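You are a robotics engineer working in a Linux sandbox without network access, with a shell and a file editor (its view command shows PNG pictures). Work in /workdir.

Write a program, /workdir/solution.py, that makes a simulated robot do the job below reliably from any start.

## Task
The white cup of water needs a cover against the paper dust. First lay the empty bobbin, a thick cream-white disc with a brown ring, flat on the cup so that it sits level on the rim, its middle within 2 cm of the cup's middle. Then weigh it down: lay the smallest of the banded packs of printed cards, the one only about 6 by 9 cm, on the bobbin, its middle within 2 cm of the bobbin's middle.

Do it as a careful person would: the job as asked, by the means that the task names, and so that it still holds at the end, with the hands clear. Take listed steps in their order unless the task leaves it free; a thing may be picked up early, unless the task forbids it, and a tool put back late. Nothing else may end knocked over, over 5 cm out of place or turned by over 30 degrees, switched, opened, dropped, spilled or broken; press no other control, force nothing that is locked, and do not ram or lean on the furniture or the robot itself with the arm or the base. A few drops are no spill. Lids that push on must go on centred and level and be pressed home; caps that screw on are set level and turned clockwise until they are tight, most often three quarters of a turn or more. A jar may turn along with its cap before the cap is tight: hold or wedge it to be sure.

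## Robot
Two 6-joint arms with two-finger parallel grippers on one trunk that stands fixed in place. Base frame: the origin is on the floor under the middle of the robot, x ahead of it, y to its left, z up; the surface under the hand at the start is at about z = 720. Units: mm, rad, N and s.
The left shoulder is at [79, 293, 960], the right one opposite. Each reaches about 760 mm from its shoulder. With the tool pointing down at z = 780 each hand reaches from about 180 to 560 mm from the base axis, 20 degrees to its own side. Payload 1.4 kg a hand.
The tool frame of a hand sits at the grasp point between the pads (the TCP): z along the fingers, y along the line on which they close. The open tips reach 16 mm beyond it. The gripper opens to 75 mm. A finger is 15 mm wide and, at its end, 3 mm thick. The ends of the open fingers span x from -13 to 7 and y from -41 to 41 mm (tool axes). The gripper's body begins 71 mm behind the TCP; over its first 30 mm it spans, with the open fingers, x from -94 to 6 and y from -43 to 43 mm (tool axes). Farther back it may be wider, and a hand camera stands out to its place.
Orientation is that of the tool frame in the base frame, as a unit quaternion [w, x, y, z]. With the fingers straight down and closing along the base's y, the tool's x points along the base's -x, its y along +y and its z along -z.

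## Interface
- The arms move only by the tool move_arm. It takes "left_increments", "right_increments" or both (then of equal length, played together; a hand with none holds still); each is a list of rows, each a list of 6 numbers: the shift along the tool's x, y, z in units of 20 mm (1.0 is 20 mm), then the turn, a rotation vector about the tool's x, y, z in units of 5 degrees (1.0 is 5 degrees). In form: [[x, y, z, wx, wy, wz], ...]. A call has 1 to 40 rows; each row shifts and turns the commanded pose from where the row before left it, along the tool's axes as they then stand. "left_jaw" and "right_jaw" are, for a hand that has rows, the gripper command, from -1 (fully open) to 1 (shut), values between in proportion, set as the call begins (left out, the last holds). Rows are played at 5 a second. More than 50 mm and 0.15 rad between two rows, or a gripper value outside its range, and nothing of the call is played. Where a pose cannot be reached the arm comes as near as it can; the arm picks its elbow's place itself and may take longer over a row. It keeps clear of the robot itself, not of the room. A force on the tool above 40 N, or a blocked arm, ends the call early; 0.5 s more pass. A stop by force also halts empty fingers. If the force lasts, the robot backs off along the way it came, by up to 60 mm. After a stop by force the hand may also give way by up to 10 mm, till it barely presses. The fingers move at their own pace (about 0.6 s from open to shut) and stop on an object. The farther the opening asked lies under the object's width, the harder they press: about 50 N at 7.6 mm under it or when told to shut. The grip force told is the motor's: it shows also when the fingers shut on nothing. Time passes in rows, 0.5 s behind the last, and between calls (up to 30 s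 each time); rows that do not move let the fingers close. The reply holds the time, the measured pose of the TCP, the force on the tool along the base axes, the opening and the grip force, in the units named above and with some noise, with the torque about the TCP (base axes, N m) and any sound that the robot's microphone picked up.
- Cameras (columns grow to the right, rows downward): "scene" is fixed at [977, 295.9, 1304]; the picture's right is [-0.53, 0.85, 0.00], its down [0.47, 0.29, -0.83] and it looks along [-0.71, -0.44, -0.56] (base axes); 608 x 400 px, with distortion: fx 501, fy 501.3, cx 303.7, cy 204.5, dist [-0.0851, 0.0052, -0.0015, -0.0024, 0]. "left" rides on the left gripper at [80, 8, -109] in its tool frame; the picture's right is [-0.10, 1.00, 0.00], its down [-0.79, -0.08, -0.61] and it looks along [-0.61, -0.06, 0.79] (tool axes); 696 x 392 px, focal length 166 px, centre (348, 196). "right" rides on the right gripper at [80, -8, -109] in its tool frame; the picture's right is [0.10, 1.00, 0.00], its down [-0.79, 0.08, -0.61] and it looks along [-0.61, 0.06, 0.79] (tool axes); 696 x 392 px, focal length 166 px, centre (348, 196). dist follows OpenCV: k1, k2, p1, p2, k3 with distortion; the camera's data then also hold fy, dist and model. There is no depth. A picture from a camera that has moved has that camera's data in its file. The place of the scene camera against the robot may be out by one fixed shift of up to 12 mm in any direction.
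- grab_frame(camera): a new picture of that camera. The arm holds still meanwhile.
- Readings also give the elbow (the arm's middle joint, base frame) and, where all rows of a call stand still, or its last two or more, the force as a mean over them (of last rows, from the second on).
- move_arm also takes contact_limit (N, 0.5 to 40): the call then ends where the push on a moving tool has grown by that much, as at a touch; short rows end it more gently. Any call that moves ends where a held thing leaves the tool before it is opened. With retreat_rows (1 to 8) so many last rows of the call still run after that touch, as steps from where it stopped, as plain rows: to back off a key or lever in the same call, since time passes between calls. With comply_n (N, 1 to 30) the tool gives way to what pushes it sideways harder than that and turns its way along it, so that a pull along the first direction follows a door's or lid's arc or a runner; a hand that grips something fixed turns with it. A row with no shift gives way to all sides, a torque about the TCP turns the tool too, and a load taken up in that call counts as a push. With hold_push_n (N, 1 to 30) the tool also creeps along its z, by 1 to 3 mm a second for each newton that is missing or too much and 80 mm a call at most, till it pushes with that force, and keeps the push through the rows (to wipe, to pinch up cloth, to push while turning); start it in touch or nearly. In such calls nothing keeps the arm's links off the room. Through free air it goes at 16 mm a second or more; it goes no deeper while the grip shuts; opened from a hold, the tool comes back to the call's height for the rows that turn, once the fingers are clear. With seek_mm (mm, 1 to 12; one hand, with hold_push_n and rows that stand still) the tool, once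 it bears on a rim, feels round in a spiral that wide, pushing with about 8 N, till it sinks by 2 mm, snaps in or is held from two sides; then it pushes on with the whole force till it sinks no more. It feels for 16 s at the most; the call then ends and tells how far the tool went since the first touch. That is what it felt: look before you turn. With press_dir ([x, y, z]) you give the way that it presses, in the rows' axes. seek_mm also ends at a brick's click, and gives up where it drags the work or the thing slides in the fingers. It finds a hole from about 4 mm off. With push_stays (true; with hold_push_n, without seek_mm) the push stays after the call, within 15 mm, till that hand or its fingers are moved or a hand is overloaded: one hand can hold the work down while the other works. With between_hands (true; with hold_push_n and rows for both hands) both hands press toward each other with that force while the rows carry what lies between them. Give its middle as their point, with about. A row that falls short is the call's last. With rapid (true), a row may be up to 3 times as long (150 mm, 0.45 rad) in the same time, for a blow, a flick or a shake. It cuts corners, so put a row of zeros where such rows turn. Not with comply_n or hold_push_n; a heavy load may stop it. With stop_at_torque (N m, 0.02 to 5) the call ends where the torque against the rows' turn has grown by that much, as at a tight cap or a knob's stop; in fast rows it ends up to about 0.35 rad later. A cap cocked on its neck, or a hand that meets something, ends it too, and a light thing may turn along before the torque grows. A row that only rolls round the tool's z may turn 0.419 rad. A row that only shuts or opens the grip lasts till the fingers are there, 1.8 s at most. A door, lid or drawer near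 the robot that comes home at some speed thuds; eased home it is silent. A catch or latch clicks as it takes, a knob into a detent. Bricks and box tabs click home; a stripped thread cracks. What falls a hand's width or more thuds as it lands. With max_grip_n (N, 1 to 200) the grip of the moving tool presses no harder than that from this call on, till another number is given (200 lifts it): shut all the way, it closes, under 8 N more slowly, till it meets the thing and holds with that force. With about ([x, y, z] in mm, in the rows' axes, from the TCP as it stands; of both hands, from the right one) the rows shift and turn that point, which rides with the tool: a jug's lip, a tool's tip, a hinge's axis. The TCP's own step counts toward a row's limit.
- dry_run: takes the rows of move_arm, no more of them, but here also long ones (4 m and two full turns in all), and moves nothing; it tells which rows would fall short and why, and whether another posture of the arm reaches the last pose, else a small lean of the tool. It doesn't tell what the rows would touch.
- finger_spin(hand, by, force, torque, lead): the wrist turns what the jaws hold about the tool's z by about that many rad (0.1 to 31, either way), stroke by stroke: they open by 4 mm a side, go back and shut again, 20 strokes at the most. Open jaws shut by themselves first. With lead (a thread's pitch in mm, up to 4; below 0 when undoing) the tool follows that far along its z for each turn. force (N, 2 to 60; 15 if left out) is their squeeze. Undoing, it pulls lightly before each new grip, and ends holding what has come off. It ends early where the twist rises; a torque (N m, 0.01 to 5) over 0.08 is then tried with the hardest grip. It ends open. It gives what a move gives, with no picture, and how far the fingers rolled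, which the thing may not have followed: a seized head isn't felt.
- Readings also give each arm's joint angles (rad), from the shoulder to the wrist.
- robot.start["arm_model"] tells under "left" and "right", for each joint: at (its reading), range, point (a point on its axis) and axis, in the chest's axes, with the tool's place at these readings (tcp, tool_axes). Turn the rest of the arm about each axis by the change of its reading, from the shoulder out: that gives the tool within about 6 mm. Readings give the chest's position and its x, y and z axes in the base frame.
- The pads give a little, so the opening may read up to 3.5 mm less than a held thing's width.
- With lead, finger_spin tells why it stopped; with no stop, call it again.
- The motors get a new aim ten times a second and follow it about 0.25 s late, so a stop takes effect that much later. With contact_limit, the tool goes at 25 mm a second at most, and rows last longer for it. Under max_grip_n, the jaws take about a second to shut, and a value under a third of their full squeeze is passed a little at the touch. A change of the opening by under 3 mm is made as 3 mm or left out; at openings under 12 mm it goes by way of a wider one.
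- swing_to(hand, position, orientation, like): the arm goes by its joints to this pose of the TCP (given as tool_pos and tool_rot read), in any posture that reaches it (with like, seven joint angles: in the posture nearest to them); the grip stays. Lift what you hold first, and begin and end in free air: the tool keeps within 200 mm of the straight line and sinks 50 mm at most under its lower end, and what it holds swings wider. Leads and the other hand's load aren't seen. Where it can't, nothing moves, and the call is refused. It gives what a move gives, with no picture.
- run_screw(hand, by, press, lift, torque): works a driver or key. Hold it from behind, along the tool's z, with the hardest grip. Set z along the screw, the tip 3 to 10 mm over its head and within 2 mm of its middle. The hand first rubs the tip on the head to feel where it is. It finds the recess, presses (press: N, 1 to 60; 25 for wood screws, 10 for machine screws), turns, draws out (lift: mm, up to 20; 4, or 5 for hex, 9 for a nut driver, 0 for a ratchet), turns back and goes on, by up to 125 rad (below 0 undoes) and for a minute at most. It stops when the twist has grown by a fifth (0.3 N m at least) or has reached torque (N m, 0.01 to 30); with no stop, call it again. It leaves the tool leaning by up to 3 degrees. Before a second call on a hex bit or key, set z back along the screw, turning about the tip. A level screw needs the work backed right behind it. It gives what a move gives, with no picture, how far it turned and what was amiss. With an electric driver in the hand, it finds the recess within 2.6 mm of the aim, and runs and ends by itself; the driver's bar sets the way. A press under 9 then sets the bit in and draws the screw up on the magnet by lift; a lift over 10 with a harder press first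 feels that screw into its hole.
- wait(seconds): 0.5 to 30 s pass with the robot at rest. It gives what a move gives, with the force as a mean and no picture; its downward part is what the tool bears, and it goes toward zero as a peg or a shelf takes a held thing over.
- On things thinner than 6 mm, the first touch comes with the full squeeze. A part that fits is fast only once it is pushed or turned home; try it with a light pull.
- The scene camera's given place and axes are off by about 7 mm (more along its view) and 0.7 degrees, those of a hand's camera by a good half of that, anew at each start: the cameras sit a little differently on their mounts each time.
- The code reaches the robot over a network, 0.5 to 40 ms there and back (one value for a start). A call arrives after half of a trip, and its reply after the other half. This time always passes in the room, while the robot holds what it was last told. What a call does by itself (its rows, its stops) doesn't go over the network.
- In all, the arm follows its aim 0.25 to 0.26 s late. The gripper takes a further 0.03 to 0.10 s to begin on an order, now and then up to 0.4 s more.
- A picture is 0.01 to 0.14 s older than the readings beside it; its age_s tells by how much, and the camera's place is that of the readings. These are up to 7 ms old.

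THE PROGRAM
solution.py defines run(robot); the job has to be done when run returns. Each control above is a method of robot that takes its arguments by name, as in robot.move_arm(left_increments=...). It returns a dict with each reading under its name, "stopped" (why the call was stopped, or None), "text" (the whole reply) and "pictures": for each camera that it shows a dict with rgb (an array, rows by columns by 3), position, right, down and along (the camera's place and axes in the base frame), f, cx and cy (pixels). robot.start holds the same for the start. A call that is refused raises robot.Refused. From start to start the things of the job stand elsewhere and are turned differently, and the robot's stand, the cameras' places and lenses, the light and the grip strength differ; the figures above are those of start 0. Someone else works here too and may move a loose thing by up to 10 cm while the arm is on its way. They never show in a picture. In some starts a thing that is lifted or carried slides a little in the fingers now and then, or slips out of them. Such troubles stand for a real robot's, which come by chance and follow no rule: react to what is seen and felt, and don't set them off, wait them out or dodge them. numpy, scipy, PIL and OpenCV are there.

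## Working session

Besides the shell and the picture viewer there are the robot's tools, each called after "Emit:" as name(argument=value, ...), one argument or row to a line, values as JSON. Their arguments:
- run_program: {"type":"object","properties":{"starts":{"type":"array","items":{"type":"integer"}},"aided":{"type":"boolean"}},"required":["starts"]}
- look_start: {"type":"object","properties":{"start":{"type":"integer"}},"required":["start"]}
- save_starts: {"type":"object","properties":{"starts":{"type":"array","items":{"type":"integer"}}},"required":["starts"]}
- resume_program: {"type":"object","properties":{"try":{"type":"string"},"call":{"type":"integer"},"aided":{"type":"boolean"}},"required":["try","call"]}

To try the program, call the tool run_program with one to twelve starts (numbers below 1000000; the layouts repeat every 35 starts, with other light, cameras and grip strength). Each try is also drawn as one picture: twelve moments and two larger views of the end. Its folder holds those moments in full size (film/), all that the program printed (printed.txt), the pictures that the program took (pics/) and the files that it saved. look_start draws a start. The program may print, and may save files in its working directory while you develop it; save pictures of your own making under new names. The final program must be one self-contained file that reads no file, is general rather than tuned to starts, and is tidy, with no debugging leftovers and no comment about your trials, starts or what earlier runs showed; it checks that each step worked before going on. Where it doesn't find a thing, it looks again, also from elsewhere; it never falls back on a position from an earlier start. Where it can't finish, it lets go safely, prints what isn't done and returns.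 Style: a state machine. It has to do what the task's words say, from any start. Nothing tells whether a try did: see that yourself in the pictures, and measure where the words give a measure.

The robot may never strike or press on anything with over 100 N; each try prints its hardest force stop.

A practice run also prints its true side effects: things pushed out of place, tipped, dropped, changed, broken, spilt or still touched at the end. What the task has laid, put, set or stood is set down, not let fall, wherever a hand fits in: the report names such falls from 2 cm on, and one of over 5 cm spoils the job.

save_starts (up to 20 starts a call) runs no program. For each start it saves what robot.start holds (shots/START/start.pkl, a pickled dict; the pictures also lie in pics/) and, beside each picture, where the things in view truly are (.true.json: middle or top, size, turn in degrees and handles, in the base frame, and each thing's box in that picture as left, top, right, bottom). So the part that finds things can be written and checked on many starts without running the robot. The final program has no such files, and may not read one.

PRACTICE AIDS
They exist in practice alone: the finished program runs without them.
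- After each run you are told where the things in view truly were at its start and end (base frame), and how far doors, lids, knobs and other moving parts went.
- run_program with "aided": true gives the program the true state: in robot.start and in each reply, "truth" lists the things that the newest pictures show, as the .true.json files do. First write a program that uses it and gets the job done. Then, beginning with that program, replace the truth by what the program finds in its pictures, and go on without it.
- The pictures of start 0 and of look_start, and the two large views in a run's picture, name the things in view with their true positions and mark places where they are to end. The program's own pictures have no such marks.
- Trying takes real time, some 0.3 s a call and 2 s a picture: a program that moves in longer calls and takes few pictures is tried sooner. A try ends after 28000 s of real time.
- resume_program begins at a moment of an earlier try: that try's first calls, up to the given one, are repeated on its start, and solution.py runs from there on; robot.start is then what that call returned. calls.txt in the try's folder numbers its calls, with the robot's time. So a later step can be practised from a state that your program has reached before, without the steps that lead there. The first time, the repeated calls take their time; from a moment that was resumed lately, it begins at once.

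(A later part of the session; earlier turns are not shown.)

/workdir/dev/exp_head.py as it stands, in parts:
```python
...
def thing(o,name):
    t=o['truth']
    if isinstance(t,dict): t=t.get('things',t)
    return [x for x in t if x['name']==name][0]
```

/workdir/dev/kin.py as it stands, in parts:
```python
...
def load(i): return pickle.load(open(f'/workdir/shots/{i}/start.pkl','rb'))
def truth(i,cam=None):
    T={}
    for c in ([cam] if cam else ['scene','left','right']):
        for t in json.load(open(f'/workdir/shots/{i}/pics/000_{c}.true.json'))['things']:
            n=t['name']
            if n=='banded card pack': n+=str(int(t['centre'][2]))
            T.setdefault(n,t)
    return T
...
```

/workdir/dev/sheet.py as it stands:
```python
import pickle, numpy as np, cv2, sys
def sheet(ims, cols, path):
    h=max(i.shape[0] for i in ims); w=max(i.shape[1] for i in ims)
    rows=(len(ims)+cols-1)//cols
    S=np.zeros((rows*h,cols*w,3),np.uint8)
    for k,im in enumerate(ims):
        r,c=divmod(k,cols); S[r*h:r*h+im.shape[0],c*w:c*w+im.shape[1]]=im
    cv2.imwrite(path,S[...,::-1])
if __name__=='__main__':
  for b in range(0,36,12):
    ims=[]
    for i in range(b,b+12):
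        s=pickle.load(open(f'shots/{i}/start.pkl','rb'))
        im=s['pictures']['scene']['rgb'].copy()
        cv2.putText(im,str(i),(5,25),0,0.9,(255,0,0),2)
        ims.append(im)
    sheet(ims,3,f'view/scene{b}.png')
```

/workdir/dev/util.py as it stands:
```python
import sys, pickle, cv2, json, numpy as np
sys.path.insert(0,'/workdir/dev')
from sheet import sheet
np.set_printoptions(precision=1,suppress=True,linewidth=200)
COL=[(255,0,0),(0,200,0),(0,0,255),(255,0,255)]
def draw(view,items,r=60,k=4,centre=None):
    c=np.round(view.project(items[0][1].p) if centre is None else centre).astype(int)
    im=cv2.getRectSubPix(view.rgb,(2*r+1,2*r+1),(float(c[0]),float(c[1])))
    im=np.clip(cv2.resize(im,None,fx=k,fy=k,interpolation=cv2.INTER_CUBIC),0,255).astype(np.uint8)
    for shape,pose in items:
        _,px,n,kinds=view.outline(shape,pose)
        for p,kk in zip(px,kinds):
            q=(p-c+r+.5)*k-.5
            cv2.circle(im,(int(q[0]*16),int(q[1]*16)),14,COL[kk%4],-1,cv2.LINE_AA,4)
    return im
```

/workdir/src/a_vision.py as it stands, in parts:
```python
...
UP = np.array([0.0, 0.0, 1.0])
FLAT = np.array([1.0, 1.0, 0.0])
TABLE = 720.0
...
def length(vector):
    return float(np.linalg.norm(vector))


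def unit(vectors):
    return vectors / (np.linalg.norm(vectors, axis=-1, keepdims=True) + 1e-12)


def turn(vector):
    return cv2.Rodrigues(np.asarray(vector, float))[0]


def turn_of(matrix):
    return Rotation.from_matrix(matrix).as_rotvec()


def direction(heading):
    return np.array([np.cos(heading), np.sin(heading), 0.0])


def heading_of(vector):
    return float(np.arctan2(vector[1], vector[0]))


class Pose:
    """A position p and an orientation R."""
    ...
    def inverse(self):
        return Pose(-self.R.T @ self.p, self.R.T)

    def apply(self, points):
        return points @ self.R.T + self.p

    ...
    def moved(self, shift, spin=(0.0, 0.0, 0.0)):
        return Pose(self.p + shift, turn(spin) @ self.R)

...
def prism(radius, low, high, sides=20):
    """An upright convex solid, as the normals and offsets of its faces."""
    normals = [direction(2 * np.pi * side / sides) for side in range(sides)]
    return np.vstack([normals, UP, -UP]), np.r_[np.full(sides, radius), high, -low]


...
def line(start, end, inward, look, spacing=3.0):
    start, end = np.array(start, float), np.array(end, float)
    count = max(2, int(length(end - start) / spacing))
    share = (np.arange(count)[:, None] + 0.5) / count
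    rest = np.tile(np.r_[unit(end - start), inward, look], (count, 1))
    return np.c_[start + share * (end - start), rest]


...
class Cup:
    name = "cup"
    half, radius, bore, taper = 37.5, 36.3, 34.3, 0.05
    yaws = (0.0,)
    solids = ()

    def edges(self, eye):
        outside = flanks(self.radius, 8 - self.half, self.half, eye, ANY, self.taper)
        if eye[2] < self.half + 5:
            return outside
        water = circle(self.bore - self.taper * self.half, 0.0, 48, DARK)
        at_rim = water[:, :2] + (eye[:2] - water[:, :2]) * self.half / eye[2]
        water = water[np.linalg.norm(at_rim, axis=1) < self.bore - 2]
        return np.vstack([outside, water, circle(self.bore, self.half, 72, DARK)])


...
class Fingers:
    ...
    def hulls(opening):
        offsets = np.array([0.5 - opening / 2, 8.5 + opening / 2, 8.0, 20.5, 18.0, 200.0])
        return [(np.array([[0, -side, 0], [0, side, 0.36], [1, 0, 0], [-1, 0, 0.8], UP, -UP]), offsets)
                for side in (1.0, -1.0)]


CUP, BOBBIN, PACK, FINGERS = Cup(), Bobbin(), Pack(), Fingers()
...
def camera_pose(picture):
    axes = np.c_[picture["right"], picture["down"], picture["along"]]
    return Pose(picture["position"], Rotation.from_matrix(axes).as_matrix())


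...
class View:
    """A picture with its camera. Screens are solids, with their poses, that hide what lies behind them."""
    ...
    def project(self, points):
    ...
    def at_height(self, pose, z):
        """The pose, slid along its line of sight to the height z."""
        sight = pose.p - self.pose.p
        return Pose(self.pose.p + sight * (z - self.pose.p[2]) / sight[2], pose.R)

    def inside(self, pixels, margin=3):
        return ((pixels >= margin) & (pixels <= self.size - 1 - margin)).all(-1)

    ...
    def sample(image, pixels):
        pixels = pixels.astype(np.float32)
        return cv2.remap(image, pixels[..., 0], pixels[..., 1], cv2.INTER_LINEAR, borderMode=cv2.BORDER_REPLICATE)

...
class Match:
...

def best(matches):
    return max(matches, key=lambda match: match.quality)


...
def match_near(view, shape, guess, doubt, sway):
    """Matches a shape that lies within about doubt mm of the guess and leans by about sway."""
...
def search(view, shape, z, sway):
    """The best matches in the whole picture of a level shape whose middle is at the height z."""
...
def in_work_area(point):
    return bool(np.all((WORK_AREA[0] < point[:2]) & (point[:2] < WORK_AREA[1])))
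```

```bash
cd /workdir && cat > src/b_arm.py <<'EOF'


# ---------------------------------------------------------------- arms

SEEN = 0.5            # match quality from which a thing counts as seen
LEAST_SWAY = 0.012    # doubt about the hand's lean that remains after it has been measured
TRAVEL_HEIGHT = 940.0
HOLD_POINT = np.array([-2.0, 0.0, 4.0])    # where the pads take a thing, in the tool frame
WRIST_POINT = np.array([-44.0, 0.0, -167.0])
WRIST_LINK = 73.5
SHOULDER_OFFSET = 20.0
# Balls (x, y, z, radius) in the tool frame that cover the open fingers, the body and the camera.
HAND = np.array([(x, side * y, z, radius) for side in (1, -1) for x, y, z, radius in (
    (-3, 38, 8, 8), (-15, 42, -42, 20), (-20, 22, -90, 28), (-70, 22, -90, 28), (45, 0, -115, 26), (80, 8, -112, 20))])


class Setback(Exception):
    """A step did not work."""


def leaning(heading, tilt):
    """The tool's orientation with the fingers leaning outward by tilt and the camera below them."""
    ahead = direction(heading)
    z = np.sin(tilt) * ahead - np.cos(tilt) * UP
    x = -np.cos(tilt) * ahead - np.sin(tilt) * UP
    return np.c_[x, np.cross(z, x), z]


class Arm:
    """One arm with its gripper and camera.

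    The readings of the tool's orientation are some degrees off. twist is the correction, measured
    on things that lie level, and sway is the doubt that is left about it.
    """

    def __init__(self, robot, side):
        self.robot, self.side = robot, side
        self.reply = robot.start
        self.command = self.reading
        self.twist, self.sway = np.eye(3), 0.05
        self.shut = False
        self.mount = self.reading.inverse() @ camera_pose(robot.start["pictures"][side])
        self.mount_quality = SEEN
        joints = np.array(robot.start["arm_model"][side]["point"]) + robot.start["chest position"]
        self.base = np.r_[joints[0, :2], joints[1, 2]]
        self.span = length(joints[3] - joints[1]) + length(joints[4] - joints[3])

    @property
    def reading(self):
        w, x, y, z = self.reply[self.side + "_tool_rot"]
        return Pose(self.reply[self.side + "_tool_pos"], Rotation.from_quat([x, y, z, w]).as_matrix())

    @property
    def tool(self):
        return self.reading @ Pose(np.zeros(3), self.twist)

    @property
    def opening(self):
        return self.reply[self.side + "_opening"]

    @property
    def holding(self):
        return self.shut and self.opening > 10

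    def bearing(self, point):
        return heading_of(point - self.base)

    def slack(self, tool):
        """How much farther the arm could stretch at this pose of the tool."""
        wrist = tool.apply(WRIST_POINT)
        outward = unit((wrist - self.base) * FLAT)
        link = unit(outward * (outward @ tool.R[:, 2]) + UP * tool.R[2, 2])
        return self.span - length(wrist - WRIST_LINK * link - self.base - SHOULDER_OFFSET * outward)

    def send(self, rows, **options):
        self.reply = self.robot.move_arm(**{self.side + "_increments": rows}, **options)

    def play(self, command, step=30.0):
        """Takes the commanded pose to a new one along a straight line."""
        shift, spin = command.p - self.command.p, turn_of(self.command.R.T @ command.R)
        count = int(np.clip(np.ceil(max(length(shift) / step, length(spin) / 0.1)), 1, 40))
        self.send([np.r_[(self.command.R @ turn(spin * row / count)).T @ shift / 20, np.degrees(spin) / 5]
                   .__truediv__(count).tolist() for row in range(count)])
        self.command = command
        trouble = self.reply["stopped"] or next((key for key in self.reply if "out of reach" in key), None)
        if trouble:
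            self.command = self.reading
            raise Setback(trouble)

    def go(self, tool, step=30.0):
        self.play(Pose(tool.p, tool.R @ self.twist.T), step)

    def travel(self, tool):
        """Goes to a pose over the top of everything on the table."""
        self.rise()
        self.go(Pose(np.r_[tool.p[:2], max(tool.p[2], TRAVEL_HEIGHT)], tool.R))
        self.go(tool)

    def rise(self):
        """Draws the hand up to the travel height, leaning toward the shoulder to stay within reach."""
        climb = TRAVEL_HEIGHT - self.tool.p[2]
        if climb > 15:
            inward = -direction(self.bearing(self.tool.p))
            self.go(self.tool.moved(UP * climb + inward * min(0.5 * climb, 60.0)), step=20.0)

    def nudge(self, shift, spin=np.zeros(3)):
        """A short step of the command. A hand that stays far behind its command has met something."""
        self.play(self.command.moved(shift, spin), step=10.0)
        if length(self.command.p - self.tool.p) > 25:
            self.command = self.command.moved(self.tool.p - self.command.p)
            raise Setback("the hand is blocked")

    def follow(self, goal, step=8.0):
        """Leads the tool to a pose near by, making up after each step for what friction held back."""
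        start = self.tool.p
        legs = max(1, int(np.ceil(length(goal.p - start) / step)))
        for leg in range(1, legs + 4):
            aim = start + (goal.p - start) * min(leg / legs, 1.0)
            spin = turn_of(goal.R @ self.tool.R.T)
            self.nudge(aim - self.tool.p, spin * (length(spin) > 0.012))
            miss = goal.p - self.tool.p
            if leg >= legs and length(miss) < 3.5 and abs(miss @ goal.R[:, 1]) < 1.2:
                return

    def lower(self, rest, doubt):
        """Sinks onto a support that is expected, within doubt mm, at the tool position rest."""
        heights = []
        while len(heights) < 4 or heights[-4] - heights[-1] > 2.5 or heights[-1] > rest[2] + doubt:
            miss = rest - self.tool.p
            if miss[2] > doubt + 5:
                raise Setback("no support was felt")
            self.nudge(miss * FLAT * (0.5 if miss[2] < -5 else 0.0) - 2.5 * UP)
            heights.append(self.tool.p[2])
        self.nudge(5.0 * UP)

    def set_jaws(self, shut, **options):
        self.send([[0.0] * 6] * 5, **{self.side + "_jaw": 1.0 if shut else -1.0}, **options)
        self.shut = shut

    def view(self):
        """A picture from the hand. While the fingers are open, they show where its camera truly sits."""
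        tool = self.tool
        view = View(self.robot.grab_frame(camera=self.side)["pictures"][self.side], tool @ self.mount)
        if self.opening > 74:
            fingers = match_near(view, FINGERS, tool, 5.0, 0.007)
            if fingers.quality > self.mount_quality:
                self.mount, self.mount_quality = fingers.pose.inverse() @ view.pose, fingers.quality
                view.pose = tool @ self.mount
        view.screens = [(hull, tool) for hull in FINGERS.hulls(self.opening)]
        return view

    def sight(self, view, shape, guess, doubt):
        """The pose of a level thing in a picture from the hand, or None; its lean corrects the twist."""
        match = match_near(view, shape, guess, doubt, self.sway)
        if match.quality < SEEN or length(match.pose.p - guess.p) > 2 * doubt + 2 * self.sway * 200:
            return None
        tool, lean = self.tool, match.pose.levelling
        self.twist = self.twist @ turn(tool.R.T @ lean)
        self.sway = max(LEAST_SWAY, self.sway / 2)
        return self.tool @ tool.inverse() @ match.pose


# ---------------------------------------------------------------- grips

TILTS = np.radians(np.arange(33.0, 56.1, 1.5))
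OVERLOOK = (50.0, 135.0)    # how far short of a thing, and how far above it, the hand first looks at it
STANDOFF = (35.0, 42.0)     # the same for a held thing and the place where it is to lie
POISED = (0.0, 20.0)


@dataclass
class Thing:
    shape: object
    pose: Pose

    @property
    def top(self):
        return self.pose.p + UP * self.shape.half


@dataclass
class Grip:
    """A way to take a thing. overhang is how far short of its middle the fingers take it."""

    arm: Arm
    heading: float
    tilt: float
    overhang: float
    cost: float = 0.0

    def tool(self, shape, middle, station=(0.0, 0.0), heading=None):
        """The tool's pose at a station (so far short, so far above) by a thing with this middle."""
        heading = self.heading if heading is None else heading
        short, above = station
        hold = middle + UP * (shape.hold_height + above) - direction(heading) * (self.overhang + short)
        orientation = leaning(heading, self.tilt)
        return Pose(hold - orientation @ HOLD_POINT, orientation)


def along_pack(pose, heading):
    """Of the two ways along the pack, the one nearer to the heading."""
    return heading + (heading_of(pose.R[:, 0]) - heading + np.pi / 2) % np.pi - np.pi / 2


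def clearance(tool, things):
    """The least gap between the hand and the things, each taken as an upright cylinder."""
    balls = tool.apply(HAND[:, :3])
    gaps = [np.maximum(np.linalg.norm((balls - thing.top) * FLAT, axis=1) - thing.shape.radius,
                       balls[:, 2] - thing.top[2]) - HAND[:, 3] for thing in things]
    return float(np.min(gaps, initial=100.0))


def choose_grip(arms, load, goal, others, margin):
    """The best grip that takes the load and lays it with its middle at the goal, or None."""
    grips = []
    for arm in arms:
        bearing = arm.bearing(load.pose.p)
        if load.shape is PACK:
            headings = [along_pack(load.pose, bearing)]
        else:
            headings = bearing + np.radians([0, 20, -20, 40, -40, 60, -60])
        for heading, tilt, overhang in itertools.product(headings, TILTS, load.shape.overhangs):
            grip = Grip(arm, heading, tilt, overhang)
            taking = [grip.tool(load.shape, load.pose.p, station) for station in load.shape.way_in]
            laying = grip.tool(load.shape, goal, POISED, arm.bearing(goal))
            slack = min(arm.slack(tool) for tool in taking + [laying])
            if slack < margin:
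                continue
            gap = min(clearance(tool, others) for tool in taking)
            if gap > 0:
                grip.cost = ((10 * (tilt - TILTS[0])) ** 2 + (overhang / 8) ** 2 + 2 * (heading - bearing) ** 2
                             + (max(0.0, margin + 22 - slack) / 6) ** 2 + (max(0.0, 25 - gap) / 5) ** 2 - slack / 500)
                grips.append(grip)
    return min(grips, key=lambda grip: grip.cost, default=None)
EOF
cat > dev/t8.py <<'EOF'
import sys, types
from util import *
from kin import load, truth
exec(open('/workdir/src/a_vision.py').read()+open('/workdir/src/b_arm.py').read())
rng=np.random.default_rng(0)
for i in range(35):
    s=load(i); T=truth(i); rob=types.SimpleNamespace(start=s); arms=[Arm(rob,'right'),Arm(rob,'left')]
    b,c,k=[Thing(sh,Pose(T[n]['centre'],turn(UP*np.radians(T[n]['yaw'])))) for sh,n in ((BOBBIN,'empty bobbin'),(CUP,'wetting cup'),(PACK,'small banded card pack'))]
    b2=Thing(BOBBIN,Pose(c.top+UP*13))
    def d(g): return 'NONE' if g is None else f'{g.arm.side:5s} h{np.degrees(g.heading):4.0f} t{np.degrees(g.tilt):4.1f} o{g.overhang:2.0f} c{g.cost:5.1f}'
    g1=choose_grip(arms,b,b2.pose.p,[c,k],8); g2=choose_grip(arms,k,b2.top+UP*15,[c,b2],8)
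    n=0
    for a in range(12):
        n+= choose_grip(arms,Thing(PACK,k.pose.moved(direction(a*np.pi/6)*80)),b2.top+UP*15,[c,b2],8) is None
    print(i,d(g1),'|',d(g2),'| moved pack infeasible',n)
EOF
time python3 dev/t8.py
```

```text
0 right h  26 t39.0 o 0 c  1.0 | right h  42 t40.5 o 0 c  1.7 | moved pack infeasible 0
1 right h  18 t33.0 o 0 c -0.1 | right h  42 t33.0 o 0 c -0.1 | moved pack infeasible 0
2 right h  36 t37.5 o 0 c  0.6 | right h  42 t46.5 o10 c  7.9 | moved pack infeasible 0
3 right h  26 t37.5 o 0 c  0.6 | right h  42 t39.0 o 0 c  1.1 | moved pack infeasible 0
4 right h  30 t33.0 o 0 c -0.2 | right h  42 t33.0 o 0 c -0.1 | moved pack infeasible 0
5 right h  29 t55.5 o 0 c 19.0 | right h  42 t55.5 o10 c 17.5 | moved pack infeasible 3
6 right h  25 t33.0 o 0 c -0.2 | right h  42 t33.0 o 0 c -0.1 | moved pack infeasible 0
7 left  h -40 t33.0 o 0 c -0.1 | left  h  42 t33.0 o 0 c  1.9 | moved pack infeasible 2
8 right h  31 t34.5 o 0 c  0.0 | right h  42 t40.5 o 0 c  2.4 | moved pack infeasible 0
9 right h  10 t33.0 o 0 c -0.1 | right h  42 t33.0 o 0 c  0.0 | moved pack infeasible 1
10 right h  38 t33.0 o 0 c -0.4 | right h  42 t33.0 o 0 c -0.3 | moved pack infeasible 3
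11 right h  16 t33.0 o 0 c -0.3 | right h  42 t33.0 o 0 c  0.0 | moved pack infeasible 5
12 right h   7 t33.0 o 0 c -0.1 | right h  42 t33.0 o 0 c -0.0 | moved pack infeasible 0
13 right h  29 t51.0 o 0 c 11.2 | right h  42 t49.5 o10 c 11.1 | moved pack infeasible 4
14 right h  33 t33.0 o 0 c -0.1 | right h  42 t33.0 o 0 c -0.1 | moved pack infeasible 0
15 right h  20 t55.5 o 0 c 21.0 | right h  42 t55.5 o10 c 18.5 | moved pack infeasible 0
16 right h   3 t33.0 o 0 c -0.2 | right h  42 t33.0 o 0 c  0.0 | moved pack infeasible 0
17 left  h -40 t33.0 o 0 c -0.1 | left  h  42 t33.0 o 0 c  1.2 | moved pack infeasible 0
18 right h  21 t33.0 o 0 c -0.1 | right h  42 t34.5 o 0 c  0.2 | moved pack infeasible 0
19 right h  28 t33.0 o 0 c -0.1 | right h  42 t34.5 o 0 c  0.0 | moved pack infeasible 0
20 right h  23 t33.0 o 0 c -0.1 | right h  42 t42.0 o10 c  4.0 | moved pack infeasible 0
21 right h   7 t34.5 o 0 c -0.0 | right h  42 t34.5 o 0 c  0.1 | moved pack infeasible 2
22 right h  22 t33.0 o 0 c -0.3 | right h  42 t33.0 o 0 c -0.3 | moved pack infeasible 0
23 right h  20 t40.5 o 0 c  1.8 | right h  42 t42.0 o 0 c  2.5 | moved pack infeasible 0
24 right h  17 t33.0 o 0 c -0.2 | right h  42 t33.0 o 0 c -0.1 | moved pack infeasible 0
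25 right h  10 t33.0 o 0 c -0.4 | right h  42 t33.0 o 0 c  1.5 | moved pack infeasible 3
26 right h  -2 t33.0 o 0 c -0.1 | right h  42 t33.0 o 0 c  0.1 | moved pack infeasible 0
27 left  h -24 t33.0 o 0 c -0.1 | left  h  42 t33.0 o 0 c  1.0 | moved pack infeasible 2
28 right h  39 t33.0 o 0 c -0.4 | right h  42 t33.0 o 0 c -0.3 | moved pack infeasible 1
29 right h  10 t33.0 o 0 c -0.1 | right h  42 t33.0 o 0 c -0.0 | moved pack infeasible 0
30 right h  20 t43.5 o 0 c  3.3 | right h  42 t55.5 o20 c 24.9 | moved pack infeasible 5
31 left  h -50 t33.0 o 0 c -0.2 | left  h  42 t33.0 o 0 c  1.7 | moved pack infeasible 0
32 right h  19 t33.0 o 0 c -0.3 | right h  42 t33.0 o 0 c -0.1 | moved pack infeasible 0
33 right h  32 t33.0 o 0 c -0.3 | right h  42 t33.0 o 0 c -0.1 | moved pack infeasible 0
34 right h  35 t36.0 o 0 c  0.5 | right h  42 t37.5 o 0 c  0.8 | moved pack infeasible 2
real	0m13.572s
user	0m13.725s
sys	0m0.044s
```

```bash
cd /workdir && python3 - <<'EOF'
import re
s=open('src/b_arm.py').read()
s=s.replace('''    def slack(self, tool):
        """How much farther the arm could stretch at this pose of the tool."""
        wrist = tool.apply(WRIST_POINT)
        outward = unit((wrist - self.base) * FLAT)
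        link = unit(outward * (outward @ tool.R[:, 2]) + UP * tool.R[2, 2])
        return self.span - length(wrist - WRIST_LINK * link - self.base - SHOULDER_OFFSET * outward)
''','''    def command_for(self, tool):
        return Pose(tool.p, tool.R @ self.twist.T)

    def slack(self, command):
        """How much farther the arm could stretch at this commanded pose."""
        wrist = command.apply(WRIST_POINT)
        outward = unit((wrist - self.base) * FLAT)
        link = unit(outward * (outward @ command.R[:, 2]) + UP * command.R[2, 2])
        return self.span - length(wrist - WRIST_LINK * link - self.base - SHOULDER_OFFSET * outward)
''')
s=s.replace('''        """Takes the commanded pose to a new one along a straight line."""
        shift, spin = command.p - self.command.p, turn_of(self.command.R.T @ command.R)
        count = int(np.clip(np.ceil(max(length(shift) / step, length(spin) / 0.1)), 1, 40))
        self.send([np.r_[(self.command.R @ turn(spin * row / count)).T @ shift / 20, np.degrees(spin) / 5]
                   .__truediv__(count).tolist() for row in range(count)])
''','''        """Takes the commanded pose along a straight line to a new one, or as near to it as the arm reaches."""
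        for _ in range(3):
            command = command.moved(direction(self.bearing(command.p)) * min(0.0, self.slack(command) - LEAST_SLACK))
        shift, spin = command.p - self.command.p, turn_of(self.command.R.T @ command.R)
        count = int(np.clip(np.ceil(max(length(shift) / step, length(spin) / 0.1)), 1, 40))
        shift, spin = shift / count, spin / count
        self.send([np.r_[shift @ self.command.R @ turn(spin * row) / 20, np.degrees(spin) / 5].tolist()
                   for row in range(count)])
''')
s=s.replace("self.play(Pose(tool.p, tool.R @ self.twist.T), step)","self.play(self.command_for(tool), step)")
s=s.replace("slack = min(arm.slack(tool) for","slack = min(arm.slack(arm.command_for(tool)) for")
s=s.replace("SHOULDER_OFFSET = 20.0\n","SHOULDER_OFFSET = 20.0\nLEAST_SLACK = 2.0\n")
open('src/b_arm.py','w').write(s)
EOF
cat src/a_vision.py src/b_arm.py > solution.py && cat >> solution.py <<'EOF'

def run(robot):
    for side,h,bear,t,z in (('right',.3,.3,55,820),('right',.73,.6,55,745),('right',.3,.3,33,870),('left',.73,-.3,33,745),('left',-.4,-.4,45,940)):
        arm=Arm(robot,side); lo,hi=400.,800.
        for i in range(9):
            r=(lo+hi)/2; goal=Pose(np.r_[(arm.base+direction(bear)*r)[:2],z],leaning(h,np.radians(t)))
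            spin=turn_of(arm.command.R.T@goal.R)
            row=np.r_[(goal.p-arm.command.p)@arm.command.R/20,np.degrees(spin)/5].tolist()
            o=robot.dry_run(**{side+'_increments':[row]})
            if any('short' in k for k in o): hi=r; last=o['text']
            else: lo=r
        print(side,t,z,'limit',r,'slack',arm.slack(goal),last[:300])
EOF
```

```text
(no output)
```

Emit:
run_program(
  starts=[15],
  aided=true,
)

```text
start 15: the program ran to its end; ended at 1 s after 45 calls; force stops 0; side effects: none; picture: runs/006_start15/film.png
truly, at the start (base frame, mm): empty bobbin middle [483.0, -149.0, 733.0], turned -103.0 degrees; wetting cup middle [733.0, -125.0, 758.0], turned 98.0 degrees; small banded card pack middle [568.0, 55.0, 735.0], turned -138.0 degrees; banded card pack middle [614.0, 218.0, 825.0], turned -142.0 degrees; banded card pack middle [613.0, 218.0, 795.0], turned -141.0 degrees; banded card pack middle [612.0, 222.0, 765.0], turned -140.0 degrees; banded card pack middle [611.0, 217.0, 735.0], turned -139.0 degrees
truly, at the end (base frame, mm): empty bobbin middle [483.0, -149.0, 733.0], turned -103.0 degrees; wetting cup middle [733.0, -125.0, 758.0], turned 98.0 degrees; small banded card pack middle [568.0, 55.0, 735.0], turned -138.0 degrees; banded card pack middle [614.0, 218.0, 825.0], turned -142.0 degrees; banded card pack middle [613.0, 218.0, 795.0], turned -141.0 degrees; banded card pack middle [612.0, 222.0, 765.0], turned -140.0 degrees; banded card pack middle [611.0, 217.0, 735.0], turned -139.0 degrees
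right 55 820 limit 708.59375 slack -1.6426751083357658 right hand would fall short: row 1 (row 1: the arm is stretched; short by 4.0 mm and 0.0 rad; no clear posture reaches the last pose from here; it does with the tool turned by [0.157, -0.506, 0.0] rad about the base axes)
right 55 745 limit 707.03125 slack -1.9172009732494644 right hand would fall short: row 1 (row 1: the arm is stretched; short by 3.0 mm and 0.0 rad; no clear posture reaches the last pose from here; it does with the tool turned by [0.349, -0.384, 0.0] rad about the base axes)
right 33 870 limit 614.84375 slack -2.5123808752015293 right hand would fall short: row 1 (row 1: the arm is stretched; short by 7.0 mm and 0.017 rad; no clear posture reaches the last pose from here; it does with the tool turned by [0.209, -0.14, 0.105] rad about the base axes)
left 33 745 limit 583.59375 slack -1.519270246244787 left hand would fall short: row 1 (row 1: the arm can't take that pose from this posture; short by 3.0 mm and 0.0 rad; another posture of the arm reaches the last pose)
left 45 940 limit 646.09375 slack -3.4667339698169144 left hand would fall short: row 1 (row 1: the arm is stretched; short by 6.0 mm and 0.017 rad; no clear posture reaches the last pose from here; it does with the tool turned by [0.052, -0.227, 0.14] rad about the base axes)
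```

```bash
cd /workdir && cat > src/c_job.py <<'EOF'


# ---------------------------------------------------------------- the job

PILE = (CUP, BOBBIN, PACK)    # from the bottom up
FOUND, LIKELY = 0.56, 0.4     # match qualities in a search of the whole picture
CENTRED, LEVEL = 12.0, np.radians(5.0)
MOST_SETBACKS = 10
# Where the hands look from (x, y to their own side, z, heading to their own side); at the first they rest.
LOOKOUTS = ((300.0, 450.0, 1000.0, 0.4), (370.0, 170.0, 950.0, -0.4), (500.0, 250.0, 940.0, -0.3))


def below(shape):
    return PILE[PILE.index(shape) - 1]


def piled_height(shape):
    """The height of the shape's middle in the finished pile."""
    return TABLE + sum(2 * lower.half for lower in PILE[:PILE.index(shape)]) + shape.half


def lookout(arm, x, y, z, heading):
    side = np.sign(arm.base[1])
    return Pose([x, side * y, z], leaning(side * heading, 0.45))


class Job:
    """The state machine: each state is a method that returns the next one."""

    def __init__(self, robot):
        self.robot = robot
        self.arms = [Arm(robot, "right"), Arm(robot, "left")]
        self.things = {}         # where each shape was last seen
        self.piled = set()       # shapes last seen up on the pile
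        self.lifted = set()      # shapes that a hand has taken
        self.laid = set()        # shapes that were laid on the pile and passed the check
        self.resting = set()     # arms that stand at their rest
        self.setbacks = 0
        self.thorough = False    # whether the next survey looks from everywhere
        self.shape = None        # what is being moved
        self.grip = None
        self.in_hand = None      # its pose in the tool frame
        self.origin = None       # where it was taken
        self.spot = None         # where it is to be put down, with the heading; None for the pile

    def run(self):
        state = self.survey
        while state is not None:
            try:
                state = state()
            except (Setback, self.robot.Refused) as trouble:
                print(f"Setback in {state.__name__}: {trouble}")
                self.setbacks += 1
                if self.setbacks > MOST_SETBACKS + 3:
                    break
                state = self.recover if self.setbacks < MOST_SETBACKS else self.finish
        missing = [f"the {shape.name} on the {below(shape).name}" for shape in PILE[1:] if shape not in self.laid]
        print("Not done: " + " and ".join(missing) if missing else "Done.")

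    # ------------------------------------------------------------ states

    def survey(self):
        """Finds what the next step needs, and decides which thing to move."""
        thorough, self.thorough = self.thorough, False
        matches = {}
        for view, sway in self.outlooks():
            for shape in PILE:
                if thorough or shape not in matches or matches[shape].quality < FOUND:
                    matches[shape] = best([self.search_levels(view, shape, sway)] + [matches.get(shape, NO_MATCH)])
            if not thorough and self.take_stock(matches, FOUND):
                break
        else:
            if not self.take_stock(matches, LIKELY):
                raise Setback("not every thing was found")
        self.laid &= self.piled
        if self.laid == {BOBBIN, PACK}:
            return self.finish
        self.shape = PACK if BOBBIN in self.laid or PACK in self.piled else BOBBIN
        return self.plan

    def plan(self):
        """Chooses the arm and the grip. What can't go onto the pile in one go is first put on a free spot."""
        self.spot = None
        if self.shape is BOBBIN or BOBBIN in self.laid:
            self.grip = choose_grip(self.arms, self.load, self.goal, self.others)
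            if self.grip is not None:
                return self.approach
        self.grip, self.spot = self.choose_relay()
        return self.approach

    def approach(self):
        """Brings the hand over the thing and finds it with the hand's own camera."""
        arm = self.arm
        for other in self.arms:
            if other is not arm:
                self.rest(other)
        self.resting.discard(arm)
        arm.travel(self.grip.tool(self.shape, self.load.pose.p, OVERLOOK))
        self.thorough = True
        shift = self.find_again(arm.view(), self.shape, 35.0)
        self.thorough = False
        if length(shift) > 45:
            return self.plan
        for thing in self.others:
            thing.pose = thing.pose.moved(shift)
        if self.spot is not None:
            self.spot = self.spot.moved(shift)
        self.grip = choose_grip([arm], self.load, self.goal, self.others) or self.grip
        return self.reach_in

    def reach_in(self):
        """Brings the fingers around the thing, and looks at it anew at every station on the way."""
        arm, shape, grip, load = self.arm, self.shape, self.grip, self.load
        for number, station in enumerate(shape.way_in):
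            if shape is PACK:
                grip.heading = along_pack(load.pose, grip.heading)
            tool = grip.tool(shape, load.pose.p, station)
            if number == 0:
                arm.go(tool)
            else:
                arm.follow(tool, step=15.0 if station[1] > 20 else 8.0)
            pose = arm.sight(arm.view(), shape, load.pose, 12.0 if number == 0 else 6.0)
            if pose is None:
                raise Setback(f"the {shape.name} is no longer where it was")
            load.pose = pose
        tool = grip.tool(shape, load.pose.p)
        if length(tool.p - arm.tool.p) > 3.5:
            arm.follow(tool)
        if length(tool.p - arm.tool.p) > 7:
            raise Setback(f"the fingers are not around the {shape.name}")
        return self.grasp

    def grasp(self):
        arm, shape = self.arm, self.shape
        self.in_hand = arm.tool.inverse() @ self.load.pose
        self.in_hand.p[1] = 0.0
        self.origin = Pose(self.load.pose.p, turn(UP * self.grip.heading))
        self.lifted.add(shape)
        self.laid.discard(shape)
        arm.set_jaws(True, max_grip_n=shape.squeeze)
        self.check_hold()
        self.look_at_load(arm.view())
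        return self.lift

    def lift(self):
        arm = self.arm
        arm.go(arm.tool.moved(UP * 30), step=10.0)
        self.check_hold()
        return self.carry

    def carry(self):
        """Carries the thing to a place short of and above its goal."""
        arm = self.arm
        standoff = self.laying(STANDOFF if self.spot is None else (0.0, STANDOFF[1]))
        height = max(standoff.p[2], arm.tool.p[2])
        if self.spot is not None:
            height = max(height, piled_height(self.shape) + STANDOFF[1] + self.shape.hold_height)
        for tool in (Pose(np.r_[arm.tool.p[:2], height], arm.tool.R), Pose(np.r_[standoff.p[:2], height], standoff.R),
                     standoff):
            if length(tool.p - arm.tool.p) > 8:
                arm.go(tool, step=20.0)
                self.check_hold()
        return self.aim if self.spot is None else self.lay

    def aim(self):
        """Finds the support with the hand's camera and poises the thing over its middle."""
        arm, support = self.arm, below(self.shape)
        view = arm.view()
        self.look_at_load(view)
        if length(self.find_again(view, support, 35.0) * FLAT) > 25:
            return self.carry
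        arm.follow(self.laying(POISED), step=12.0)
        self.check_hold()
        view = arm.view()
        self.look_at_load(view)
        pose = arm.sight(view, support, self.things[support].pose, 6.0)
        if pose is None:
            print(f"The {support.name} is no longer where it was.")
            self.setbacks += 1
            if self.setbacks >= MOST_SETBACKS:
                raise Setback("too many setbacks")
            arm.go(self.laying(STANDOFF), step=15.0)
            return self.aim
        self.things[support].pose = pose
        if arm.slack(arm.command_for(self.laying())) < -8:
            raise Setback(f"the {support.name} is out of reach with this grip")
        return self.lay

    def lay(self):
        """Sets the thing down by touch, lets go and draws the hand back."""
        arm = self.arm
        arm.lower(self.laying(), doubt=7.0 if self.spot is None else 25.0)
        self.check_hold()
        self.load.pose = arm.tool @ self.in_hand
        self.let_go()
        return self.inspect if self.spot is None else self.survey

    def inspect(self):
        """Checks with the hand's camera that each layer of the pile lies level and centred on the next."""
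        arm = self.arm
        view = arm.view()
        upper = None
        for shape in PILE[PILE.index(self.shape)::-1]:
            thing = self.things[shape]
            match = match_near(view, shape, thing.pose, 6.0, 0.04 if upper is None else LEAST_SWAY)
            if match.quality >= SEEN:
                thing.pose = match.pose
            elif upper is None:
                raise Setback(f"the {shape.name} does not lie where it was laid")
            if upper is not None:
                offset = length((upper.pose.p - thing.pose.p) * FLAT)
                if offset > CENTRED or length(upper.pose.levelling) > LEVEL:
                    self.laid.discard(upper.shape)
                    raise Setback(f"the {upper.shape.name} lies askew, {offset:.0f} mm off the {shape.name}'s middle")
            view.screens.append((shape.hull, thing.pose))
            upper = thing
        self.laid.add(self.shape)
        arm.rise()
        return self.survey

    def recover(self):
        """After a setback, a thing still in the hand is put back where it was taken; then all is looked at anew."""
        if self.grip is None:
            return self.survey
        arm = self.arm
        arm.refresh()
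        if arm.holding:
            self.spot = self.origin
            return self.carry
        self.let_go()
        arm.rise()
        return self.survey

    def finish(self):
        """Sets down whatever is still in a hand and takes both hands out of the way."""
        for arm in self.arms:
            if arm.holding:
                arm.lower(arm.tool.p - UP * 100, doubt=100.0)
                self.let_go()
            self.rest(arm)
        return None

    # ------------------------------------------------------------ the thing being moved

    @property
    def arm(self):
        return self.grip.arm

    @property
    def load(self):
        return self.things[self.shape]

    @property
    def others(self):
        return [thing for shape, thing in self.things.items() if shape is not self.shape]

    @property
    def goal(self):
        """Where the middle of the thing is to lie."""
        return self.things[below(self.shape)].top + UP * self.shape.half if self.spot is None else self.spot.p

    def laying(self, station=(0.0, 0.0)):
        """The tool's pose that holds the thing level at a station by its goal."""
        heading = self.arm.bearing(self.goal) if self.spot is None else heading_of(self.spot.R[:, 0])
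        hand = Pose(np.zeros(3), leaning(heading, self.grip.tilt))
        if self.spot is None:
            hand = hand.moved(np.zeros(3), (hand @ self.in_hand).levelling)
        middle = self.goal - direction(heading) * station[0] + UP * station[1]
        return Pose(middle - hand.R @ self.in_hand.p, hand.R)

    def check_hold(self):
        if abs(self.arm.opening - self.shape.width) > 8 and not (self.spot is not None and self.arm.holding):
            raise Setback(f"the {self.shape.name} is not in the fingers")

    def look_at_load(self, view):
        """Measures how the thing sits in the fingers, and marks it as a screen in the view."""
        tool = self.arm.tool
        match = match_near(view, self.shape, tool @ self.in_hand, 8.0, 0.1)
        if match.quality < LIKELY:
            raise Setback(f"the {self.shape.name} has shifted in the fingers")
        self.in_hand = tool.inverse() @ match.pose
        view.screens.append((self.shape.hull, match.pose))

    def let_go(self):
        arm = self.arm
        if arm.shut:
            arm.set_jaws(False)
        back = -unit(arm.tool.R[:, 2] * FLAT)
        arm.play(arm.command.moved(back * 18 + UP * 25), step=8.0)
        arm.play(arm.command.moved(back * 32 + UP * 30), step=15.0)

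    # ------------------------------------------------------------ looking

    def rest(self, arm):
        if arm not in self.resting:
            arm.travel(lookout(arm, *LOOKOUTS[0]))
            self.resting.add(arm)

    def scene(self):
        picture = self.robot.grab_frame(camera="scene")["pictures"]["scene"]
        return View(picture, camera_pose(picture))

    def outlooks(self):
        """Views of the table with the doubt about their lean: as the arms stand, then from elsewhere."""
        yield self.scene(), 0.015
        for arm in self.arms:
            self.rest(arm)
        yield self.scene(), 0.015
        for arm in self.arms:
            self.resting.discard(arm)
            for place in LOOKOUTS[1:]:
                arm.travel(lookout(arm, *place))
                yield arm.view(), arm.sway
            self.rest(arm)

    def search_levels(self, view, shape, sway):
        """The best match of a shape on the table or, once it has been lifted, on the pile."""
        heights = [TABLE + shape.half] + [piled_height(shape)] * (shape in self.lifted)
        return best([NO_MATCH] + [Match(view.at_height(match.pose, z), match.quality)
                                  for z in heights for match in search(view, shape, z, sway)])

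    def take_stock(self, matches, least):
        """Notes the good matches, and what must lie beneath them. Tells whether the next step has all it needs."""
        self.things, self.piled = {}, set()
        for shape in reversed(PILE):
            if shape not in self.things and matches[shape].quality >= least:
                self.things[shape] = Thing(shape, matches[shape].pose)
            if shape in self.things and self.things[shape].pose.p[2] > TABLE + shape.half + 1:
                self.piled.add(shape)
                support = below(shape)
                self.things[support] = Thing(support, Pose(np.r_[self.things[shape].pose.p[:2], piled_height(support)]))
        return BOBBIN in self.things and CUP in self.things and (PACK in self.things or BOBBIN not in self.piled)

    def find_again(self, view, shape, doubt):
        """Finds a thing in the hand's view, else anywhere at its height. Returns how far its place changed."""
        thing = self.things[shape]
        pose = self.arm.sight(view, shape, thing.pose, doubt)
        if pose is None:
            match = best([NO_MATCH] + search(view, shape, thing.pose.p[2], self.arm.sway))
            if match.quality < FOUND:
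                scene = self.scene()
                z = piled_height(shape) if shape in self.piled else TABLE + shape.half
                match = best([NO_MATCH] + search(scene, shape, z, 0.015))
                if match.quality < FOUND or length((match.pose.p - thing.pose.p) * FLAT) < 50:
                    raise Setback(f"the {shape.name} is not to be seen from the hand")
            pose = match.pose.moved(np.zeros(3), match.pose.levelling)
        shift, thing.pose = pose.p - thing.pose.p, pose
        return shift

    def choose_relay(self):
        """A grip and a free spot on the table from which the thing can go on to the pile."""
        view, load, goal = self.scene(), self.load, self.goal
        options = []
        for distance, sector in itertools.product((110.0, 180.0), range(12)):
            middle = np.r_[load.pose.p[:2], TABLE + self.shape.half] + direction(sector * np.pi / 6) * distance
            if not bare(view, middle) or any(length((middle - other.pose.p) * FLAT) < 150 for other in self.others):
                continue
            grip = choose_grip(self.arms, load, middle, self.others)
            if grip is not None:
                spot = Pose(middle, turn(UP * grip.arm.bearing(middle)))
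                onward = choose_grip(self.arms, Thing(self.shape, spot), goal, self.others)
                if onward is not None and clearance(grip.tool(self.shape, middle, heading=heading_of(spot.R[:, 0])),
                                                    self.others) > 15:
                    options.append((grip.cost + onward.cost, grip, spot))
        if not options:
            raise Setback(f"the {self.shape.name} cannot be brought to the {below(self.shape).name}")
        return min(options, key=lambda option: option[0])[1:]


def run(robot):
    Job(robot).run()
EOF
python3 - <<'EOF'
s=open('/workdir/src/a_vision.py').read()
s=s.replace('''def best(matches):''','''NO_MATCH = Match(Pose(np.zeros(3)), 0.0)


def best(matches):''')
s=s.replace('''    yaws = (0.0,)
    solids = ()

    def edges(self, eye):
        outside''','''    yaws = (0.0,)
    solids = ()
    hull = prism(radius, -half, half)

    def edges(self, eye):
        outside''')
s+='''

def bare(view, point, radius=80.0):
    """Whether the view shows nothing but plain table around the point."""
    steps = np.arange(-radius, radius + 1, 4.0)
    patch = np.stack(np.meshgrid(point[0] + steps, point[1] + steps, [TABLE]), -1)[:, :, 0]
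    pixels = view.project(patch)
    if not in_work_area(point) or not view.inside(pixels).all():
        return False
    return bool(view.sample(view.light, pixels).min() > 0.7 and np.abs(view.sample(view.slopes, pixels)).max() < 0.04)
'''
open('/workdir/src/a_vision.py','w').write(s)
s=open('/workdir/src/b_arm.py').read()
s=s.replace("def choose_grip(arms, load, goal, others, margin):","def choose_grip(arms, load, goal, others):")
s=s.replace('''            slack = min(arm.slack(arm.command_for(tool)) for tool in taking + [laying])
            if slack < margin:
                continue
''','''            slack = min(arm.slack(arm.command_for(tool)) for tool in taking)
            if slack < LEAST_SLACK:
                continue
            slack = min(slack, arm.slack(arm.command_for(laying)))
            if slack < (-25.0 if tilt == TILTS[-1] and load.shape is BOBBIN else 0.0):
                continue
''')
s=s.replace("max(0.0, margin + 22 - slack)","max(0.0, 30 - slack)")
s=s.replace('''    def play(self, command''','''    def refresh(self):
        self.reply = self.robot.wait(seconds=0.5)

    def play(self, command''')
open('/workdir/src/b_arm.py','w').write(s)
EOF
cat > dev/foot.py <<'EOF'


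# ======================= development logging only =======================
_job = run


def run(robot):
    import pickle, traceback, time
    np.set_printoptions(precision=1, suppress=True, linewidth=200)
    log = []; G = globals(); st = dict(grab=-1, truth={}, calls=0)

    def say(*a):
        log.append(("note", {}, (" ".join(str(x) for x in a),)))

    def strip(o):
        o = dict(o)
        if o.get("pictures"):
            o["pictures"] = {k: {a: b for a, b in v.items() if a != "rgb"} for k, v in o["pictures"].items()}
        return o

    class Spy:
        Refused = robot.Refused
        start = robot.start

        def __getattr__(self, name):
            def call(**kw):
                out = getattr(robot, name)(**kw)
                st["calls"] += 1
                log.append((name, kw, strip(out)))
                if name == "grab_frame":
                    st["grab"] += 1; st["cam"] = kw["camera"]
                    st["truth"] = {t["name"][:5]: t for t in out.get("truth", [])}
                    say("  -- picture", st["grab"], kw["camera"], "call", st["calls"], *[
                        "%s%s t%s" % (k[0].upper(), np.array(t["centre"]).astype(int), t["tilt"]) for k, t in st["truth"].items() if k in ("empty", "wetti", "small")])
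                return out
            return call

    _near, _search = match_near, search

    def near(view, shape, guess, doubt, sway):
        m = _near(view, shape, guess, doubt, sway)
        name = getattr(shape, "name", "fingers")
        if name != "fingers":
            say("     fit %s q%.2f" % (name, m.quality), m.pose.p, "d", m.pose.p - guess.p, "lean", np.degrees(m.pose.levelling)[:2], "doubt", doubt)
        log.append(("fit", {}, dict(grab=st["grab"], name=name, cam=(view.pose.p, view.pose.R), pose=(m.pose.p, m.pose.R), guess=(guess.p, guess.R),
                                    doubt=doubt, sway=sway, q=m.quality, truth=st["truth"], screens=[(s, p.p, p.R) for s, p in view.screens])))
        return m

    def srch(view, shape, z, sway):
        r = _search(view, shape, z, sway); b = best([NO_MATCH] + r)
        say("     search %s z%.0f q%.2f" % (shape.name, z, b.quality), b.pose.p)
        return r
    G["match_near"], G["search"] = near, srch

    def wrap(cls, name, before=None, after=None):
        f = getattr(cls, name)

        def g(self, *a, **k):
            if before: before(self, *a, **k)
            try:
                r = f(self, *a, **k)
            except Setback as e:
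                if cls is Job: say("!! SETBACK", e)
                raise
            if after: after(self, *a, **k)
            return r
        g.__name__ = name
        setattr(cls, name, g)

    def gripinfo(j):
        g = j.grip
        say("   grip", j.shape.name, g.arm.side, "h%.0f t%.1f o%.0f cost %.1f" % (np.degrees(g.heading), np.degrees(g.tilt), g.overhang, g.cost),
            "spot", None if j.spot is None else j.spot.p, "twist", np.degrees(turn_of(g.arm.twist)), "mount q%.2f" % g.arm.mount_quality)
    for n in "survey plan approach reach_in grasp lift carry aim lay inspect recover finish put_back".split():
        if hasattr(Job, n):
            wrap(Job, n, (lambda n: lambda j: say("#", n, "call", st["calls"]))(n), gripinfo if n in ("plan", "approach") else None)
    wrap(Job, "look_at_load", None, lambda j, v: say("     in hand", j.in_hand.p, "open", j.arm.opening, j.arm.reply[j.arm.side + "_finger_force"]))
    wrap(Arm, "follow", lambda a, *x, **k: st.update(c0=st["calls"]),
         lambda a, goal, **k: say("   follow", st["calls"] - st["c0"], "miss", goal.p - a.tool.p, "lag", a.tool.p - a.command.p, "slack %.0f" % a.slack(a.command)))
    wrap(Arm, "lower", lambda a, rest, **k: st.update(rest=rest, tr=[]),
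         lambda a, rest, **k: (say("   lower (gap,lag,fz)", *st["tr"]), say("   lower miss", rest - a.tool.p, "slack %.0f" % a.slack(a.command))))
    wrap(Arm, "nudge", None, lambda a, *x, **k: "rest" in st and st["tr"].append("%.1f/%.1f/%.0f" % (a.tool.p[2] - st["rest"][2], a.tool.p[2] - a.command.p[2], a.reply[a.side + "_force"][2])))
    log.append(("start", {}, strip(robot.start)))
    t0 = time.process_time()
    try:
        _job(Spy())
    except Exception:
        traceback.print_exc()
        raise
    finally:
        say("cpu %.0f" % (time.process_time() - t0))
        pickle.dump(log, open("log.pkl", "wb"))
EOF
sed -i 's/arm.lower(self.laying(), doubt/arm.lower(self.laying().p, doubt/' src/c_job.py
cat > build.sh <<'EOF'
#!/bin/sh
cd /workdir
cat src/a_vision.py src/b_arm.py src/c_job.py > solution.py
[ "$1" = dev ] && cat dev/foot.py >> solution.py
[ -n "$2" ] && cat "$2" >> solution.py
python3 -c "import ast;ast.parse(open('solution.py').read())" && wc -l solution.py
EOF
chmod +x build.sh; ./build.sh dev
```

```text
1154 solution.py
```

Emit:
run_program(
  starts=[22,0,7],
  aided=true,
)

```text
start 22: the program ran to its end; ended at 38 s after 37 calls; force stops 0; side effects: none; picture: runs/007_start22/film.png
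truly, at the start (base frame, mm): empty bobbin middle [385.0, -166.0, 733.0], turned -161.0 degrees; wetting cup middle [532.0, -252.0, 758.0], turned -97.0 degrees; small banded card pack middle [430.0, -8.0, 735.0], turned -138.0 degrees; banded card pack middle [501.0, 161.0, 825.0], turned -142.0 degrees; banded card pack middle [500.0, 161.0, 795.0], turned -141.0 degrees; banded card pack middle [499.0, 165.0, 765.0], turned -140.0 degrees; banded card pack middle [498.0, 160.0, 735.0], turned -139.0 degrees
truly, at the end (base frame, mm): empty bobbin middle [361.0, -241.0, 733.0], turned -162.0 degrees; wetting cup middle [532.0, -252.0, 758.0], turned -97.0 degrees; small banded card pack middle [430.0, -8.0, 735.0], turned -138.0 degrees; banded card pack middle [501.0, 161.0, 825.0], turned -142.0 degrees; banded card pack middle [500.0, 161.0, 795.0], turned -141.0 degrees; banded card pack middle [499.0, 165.0, 765.0], turned -140.0 degrees; banded card pack middle [498.0, 160.0, 735.0], turned -139.0 degrees; small upright carton middle [580.0, 730.0, 820.0], turned -110.0 degrees
Setback in reach_in: the bobbin is no longer where it was
Setback in recover: right hand out of reach, approached as far as the arm can
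Setback in recover: right hand out of reach, approached as far as the arm can
Setback in recover: right hand out of reach, approached as far as the arm can
Setback in recover: right hand out of reach, approached as far as the arm can
Setback in recover: right hand out of reach, approached as far as the arm can
Setback in recover: right hand out of reach, approached as far as the arm can
Setback in recover: right hand out of reach, approached as far as the arm can
Setback in recover: right hand out of reach, approached as far as the arm can
Setback in recover: right hand out of reach, approached as far as the arm can
Setback in finish: right hand out of reach, approached as far as the arm can
Setback in finish: right hand out of reach, approached as far as the arm can
Setback in finish: right hand out of reach, approached as far as the arm can
Setback in finish: right hand out of reach, approached as far as the arm can
Not done: the bobbin on the cup and the pack on the bobbin

start 0: the program ran to its end; ended at 307 s after 318 calls; force stops 0; side effects: none; picture: runs/007_start0/film.png
truly, at the start (base frame, mm): empty bobbin middle [433.0, -117.0, 733.0], turned 75.0 degrees; wetting cup middle [641.0, -90.0, 758.0], turned 116.0 degrees; small banded card pack middle [508.0, 122.0, 735.0], turned -138.0 degrees; banded card pack middle [501.0, 294.0, 825.0], turned -142.0 degrees; banded card pack middle [500.0, 294.0, 795.0], turned -141.0 degrees; banded card pack middle [499.0, 298.0, 765.0], turned -140.0 degrees; banded card pack middle [498.0, 293.0, 735.0], turned -139.0 degrees
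truly, at the end (base frame, mm): empty bobbin middle [641.0, -90.0, 808.0], turned 53.0 degrees; wetting cup middle [641.0, -90.0, 758.0], turned 116.0 degrees; small banded card pack middle [639.0, -89.0, 836.0], turned -162.0 degrees; banded card pack middle [501.0, 294.0, 825.0], turned -142.0 degrees; banded card pack middle [500.0, 294.0, 795.0], turned -141.0 degrees; banded card pack middle [499.0, 298.0, 765.0], turned -140.0 degrees; banded card pack middle [498.0, 293.0, 735.0], turned -139.0 degrees; small upright carton middle [580.0, 630.0, 820.0], turned -110.0 degrees; low sample box middle [470.0, 750.0, 740.0], turned -63.0 degrees
Setback in reach_in: the bobbin is no longer where it was
The bobbin is no longer where it was.
Setback in inspect: the bobbin lies askew, 24 mm off the cup's middle
Setback in aim: the pack has shifted in the fingers
Done.

start 7: the program ran to its end; ended at 282 s after 264 calls; force stops 0; side effects: card pad was dropped, not set down; picture: runs/007_start7/film.png
truly, at the start (base frame, mm): empty bobbin middle [390.0, 24.0, 733.0], turned -90.0 degrees; wetting cup middle [560.0, 54.0, 758.0], turned -90.0 degrees; small banded card pack middle [481.0, 184.0, 735.0], turned -138.0 degrees; banded card pack middle [451.0, 352.0, 825.0], turned -142.0 degrees; banded card pack middle [450.0, 352.0, 795.0], turned -141.0 degrees; banded card pack middle [449.0, 356.0, 765.0], turned -140.0 degrees; banded card pack middle [448.0, 351.0, 735.0], turned -139.0 degrees
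truly, at the end (base frame, mm): empty bobbin middle [560.0, 62.0, 808.0], turned -72.0 degrees; wetting cup middle [560.0, 54.0, 758.0], turned -90.0 degrees; small banded card pack middle [463.0, 153.0, 735.0], turned -166.0 degrees; banded card pack middle [451.0, 352.0, 825.0], turned -142.0 degrees; banded card pack middle [450.0, 352.0, 795.0], turned -141.0 degrees; banded card pack middle [449.0, 356.0, 765.0], turned -140.0 degrees; banded card pack middle [448.0, 351.0, 735.0], turned -139.0 degrees; small upright carton middle [530.0, 630.0, 820.0], turned -110.0 degrees
The bobbin is no longer where it was.
Setback in aim: the bobbin is not to be seen from the hand
Setback in aim: the bobbin is not to be seen from the hand
Setback in carry: stopped in row 5 (left hand): the held thing left the tool; the commanded pose is now the measured one
Setback in carry: stopped in row 7 (left hand): the held thing left the tool; the commanded pose is now the measured one
Setback in carry: the pack is not in the fingers
Setback in carry: stopped in row 6 (left hand): the held thing left the tool; the commanded pose is now the measured one
Setback in carry: the pack is not in the fingers
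Setback in carry: stopped in row 6 (left hand): the held thing left the tool; the commanded pose is now the measured one
Setback in carry: the pack is not in the fingers
Not done: the pack on the bobbin
```

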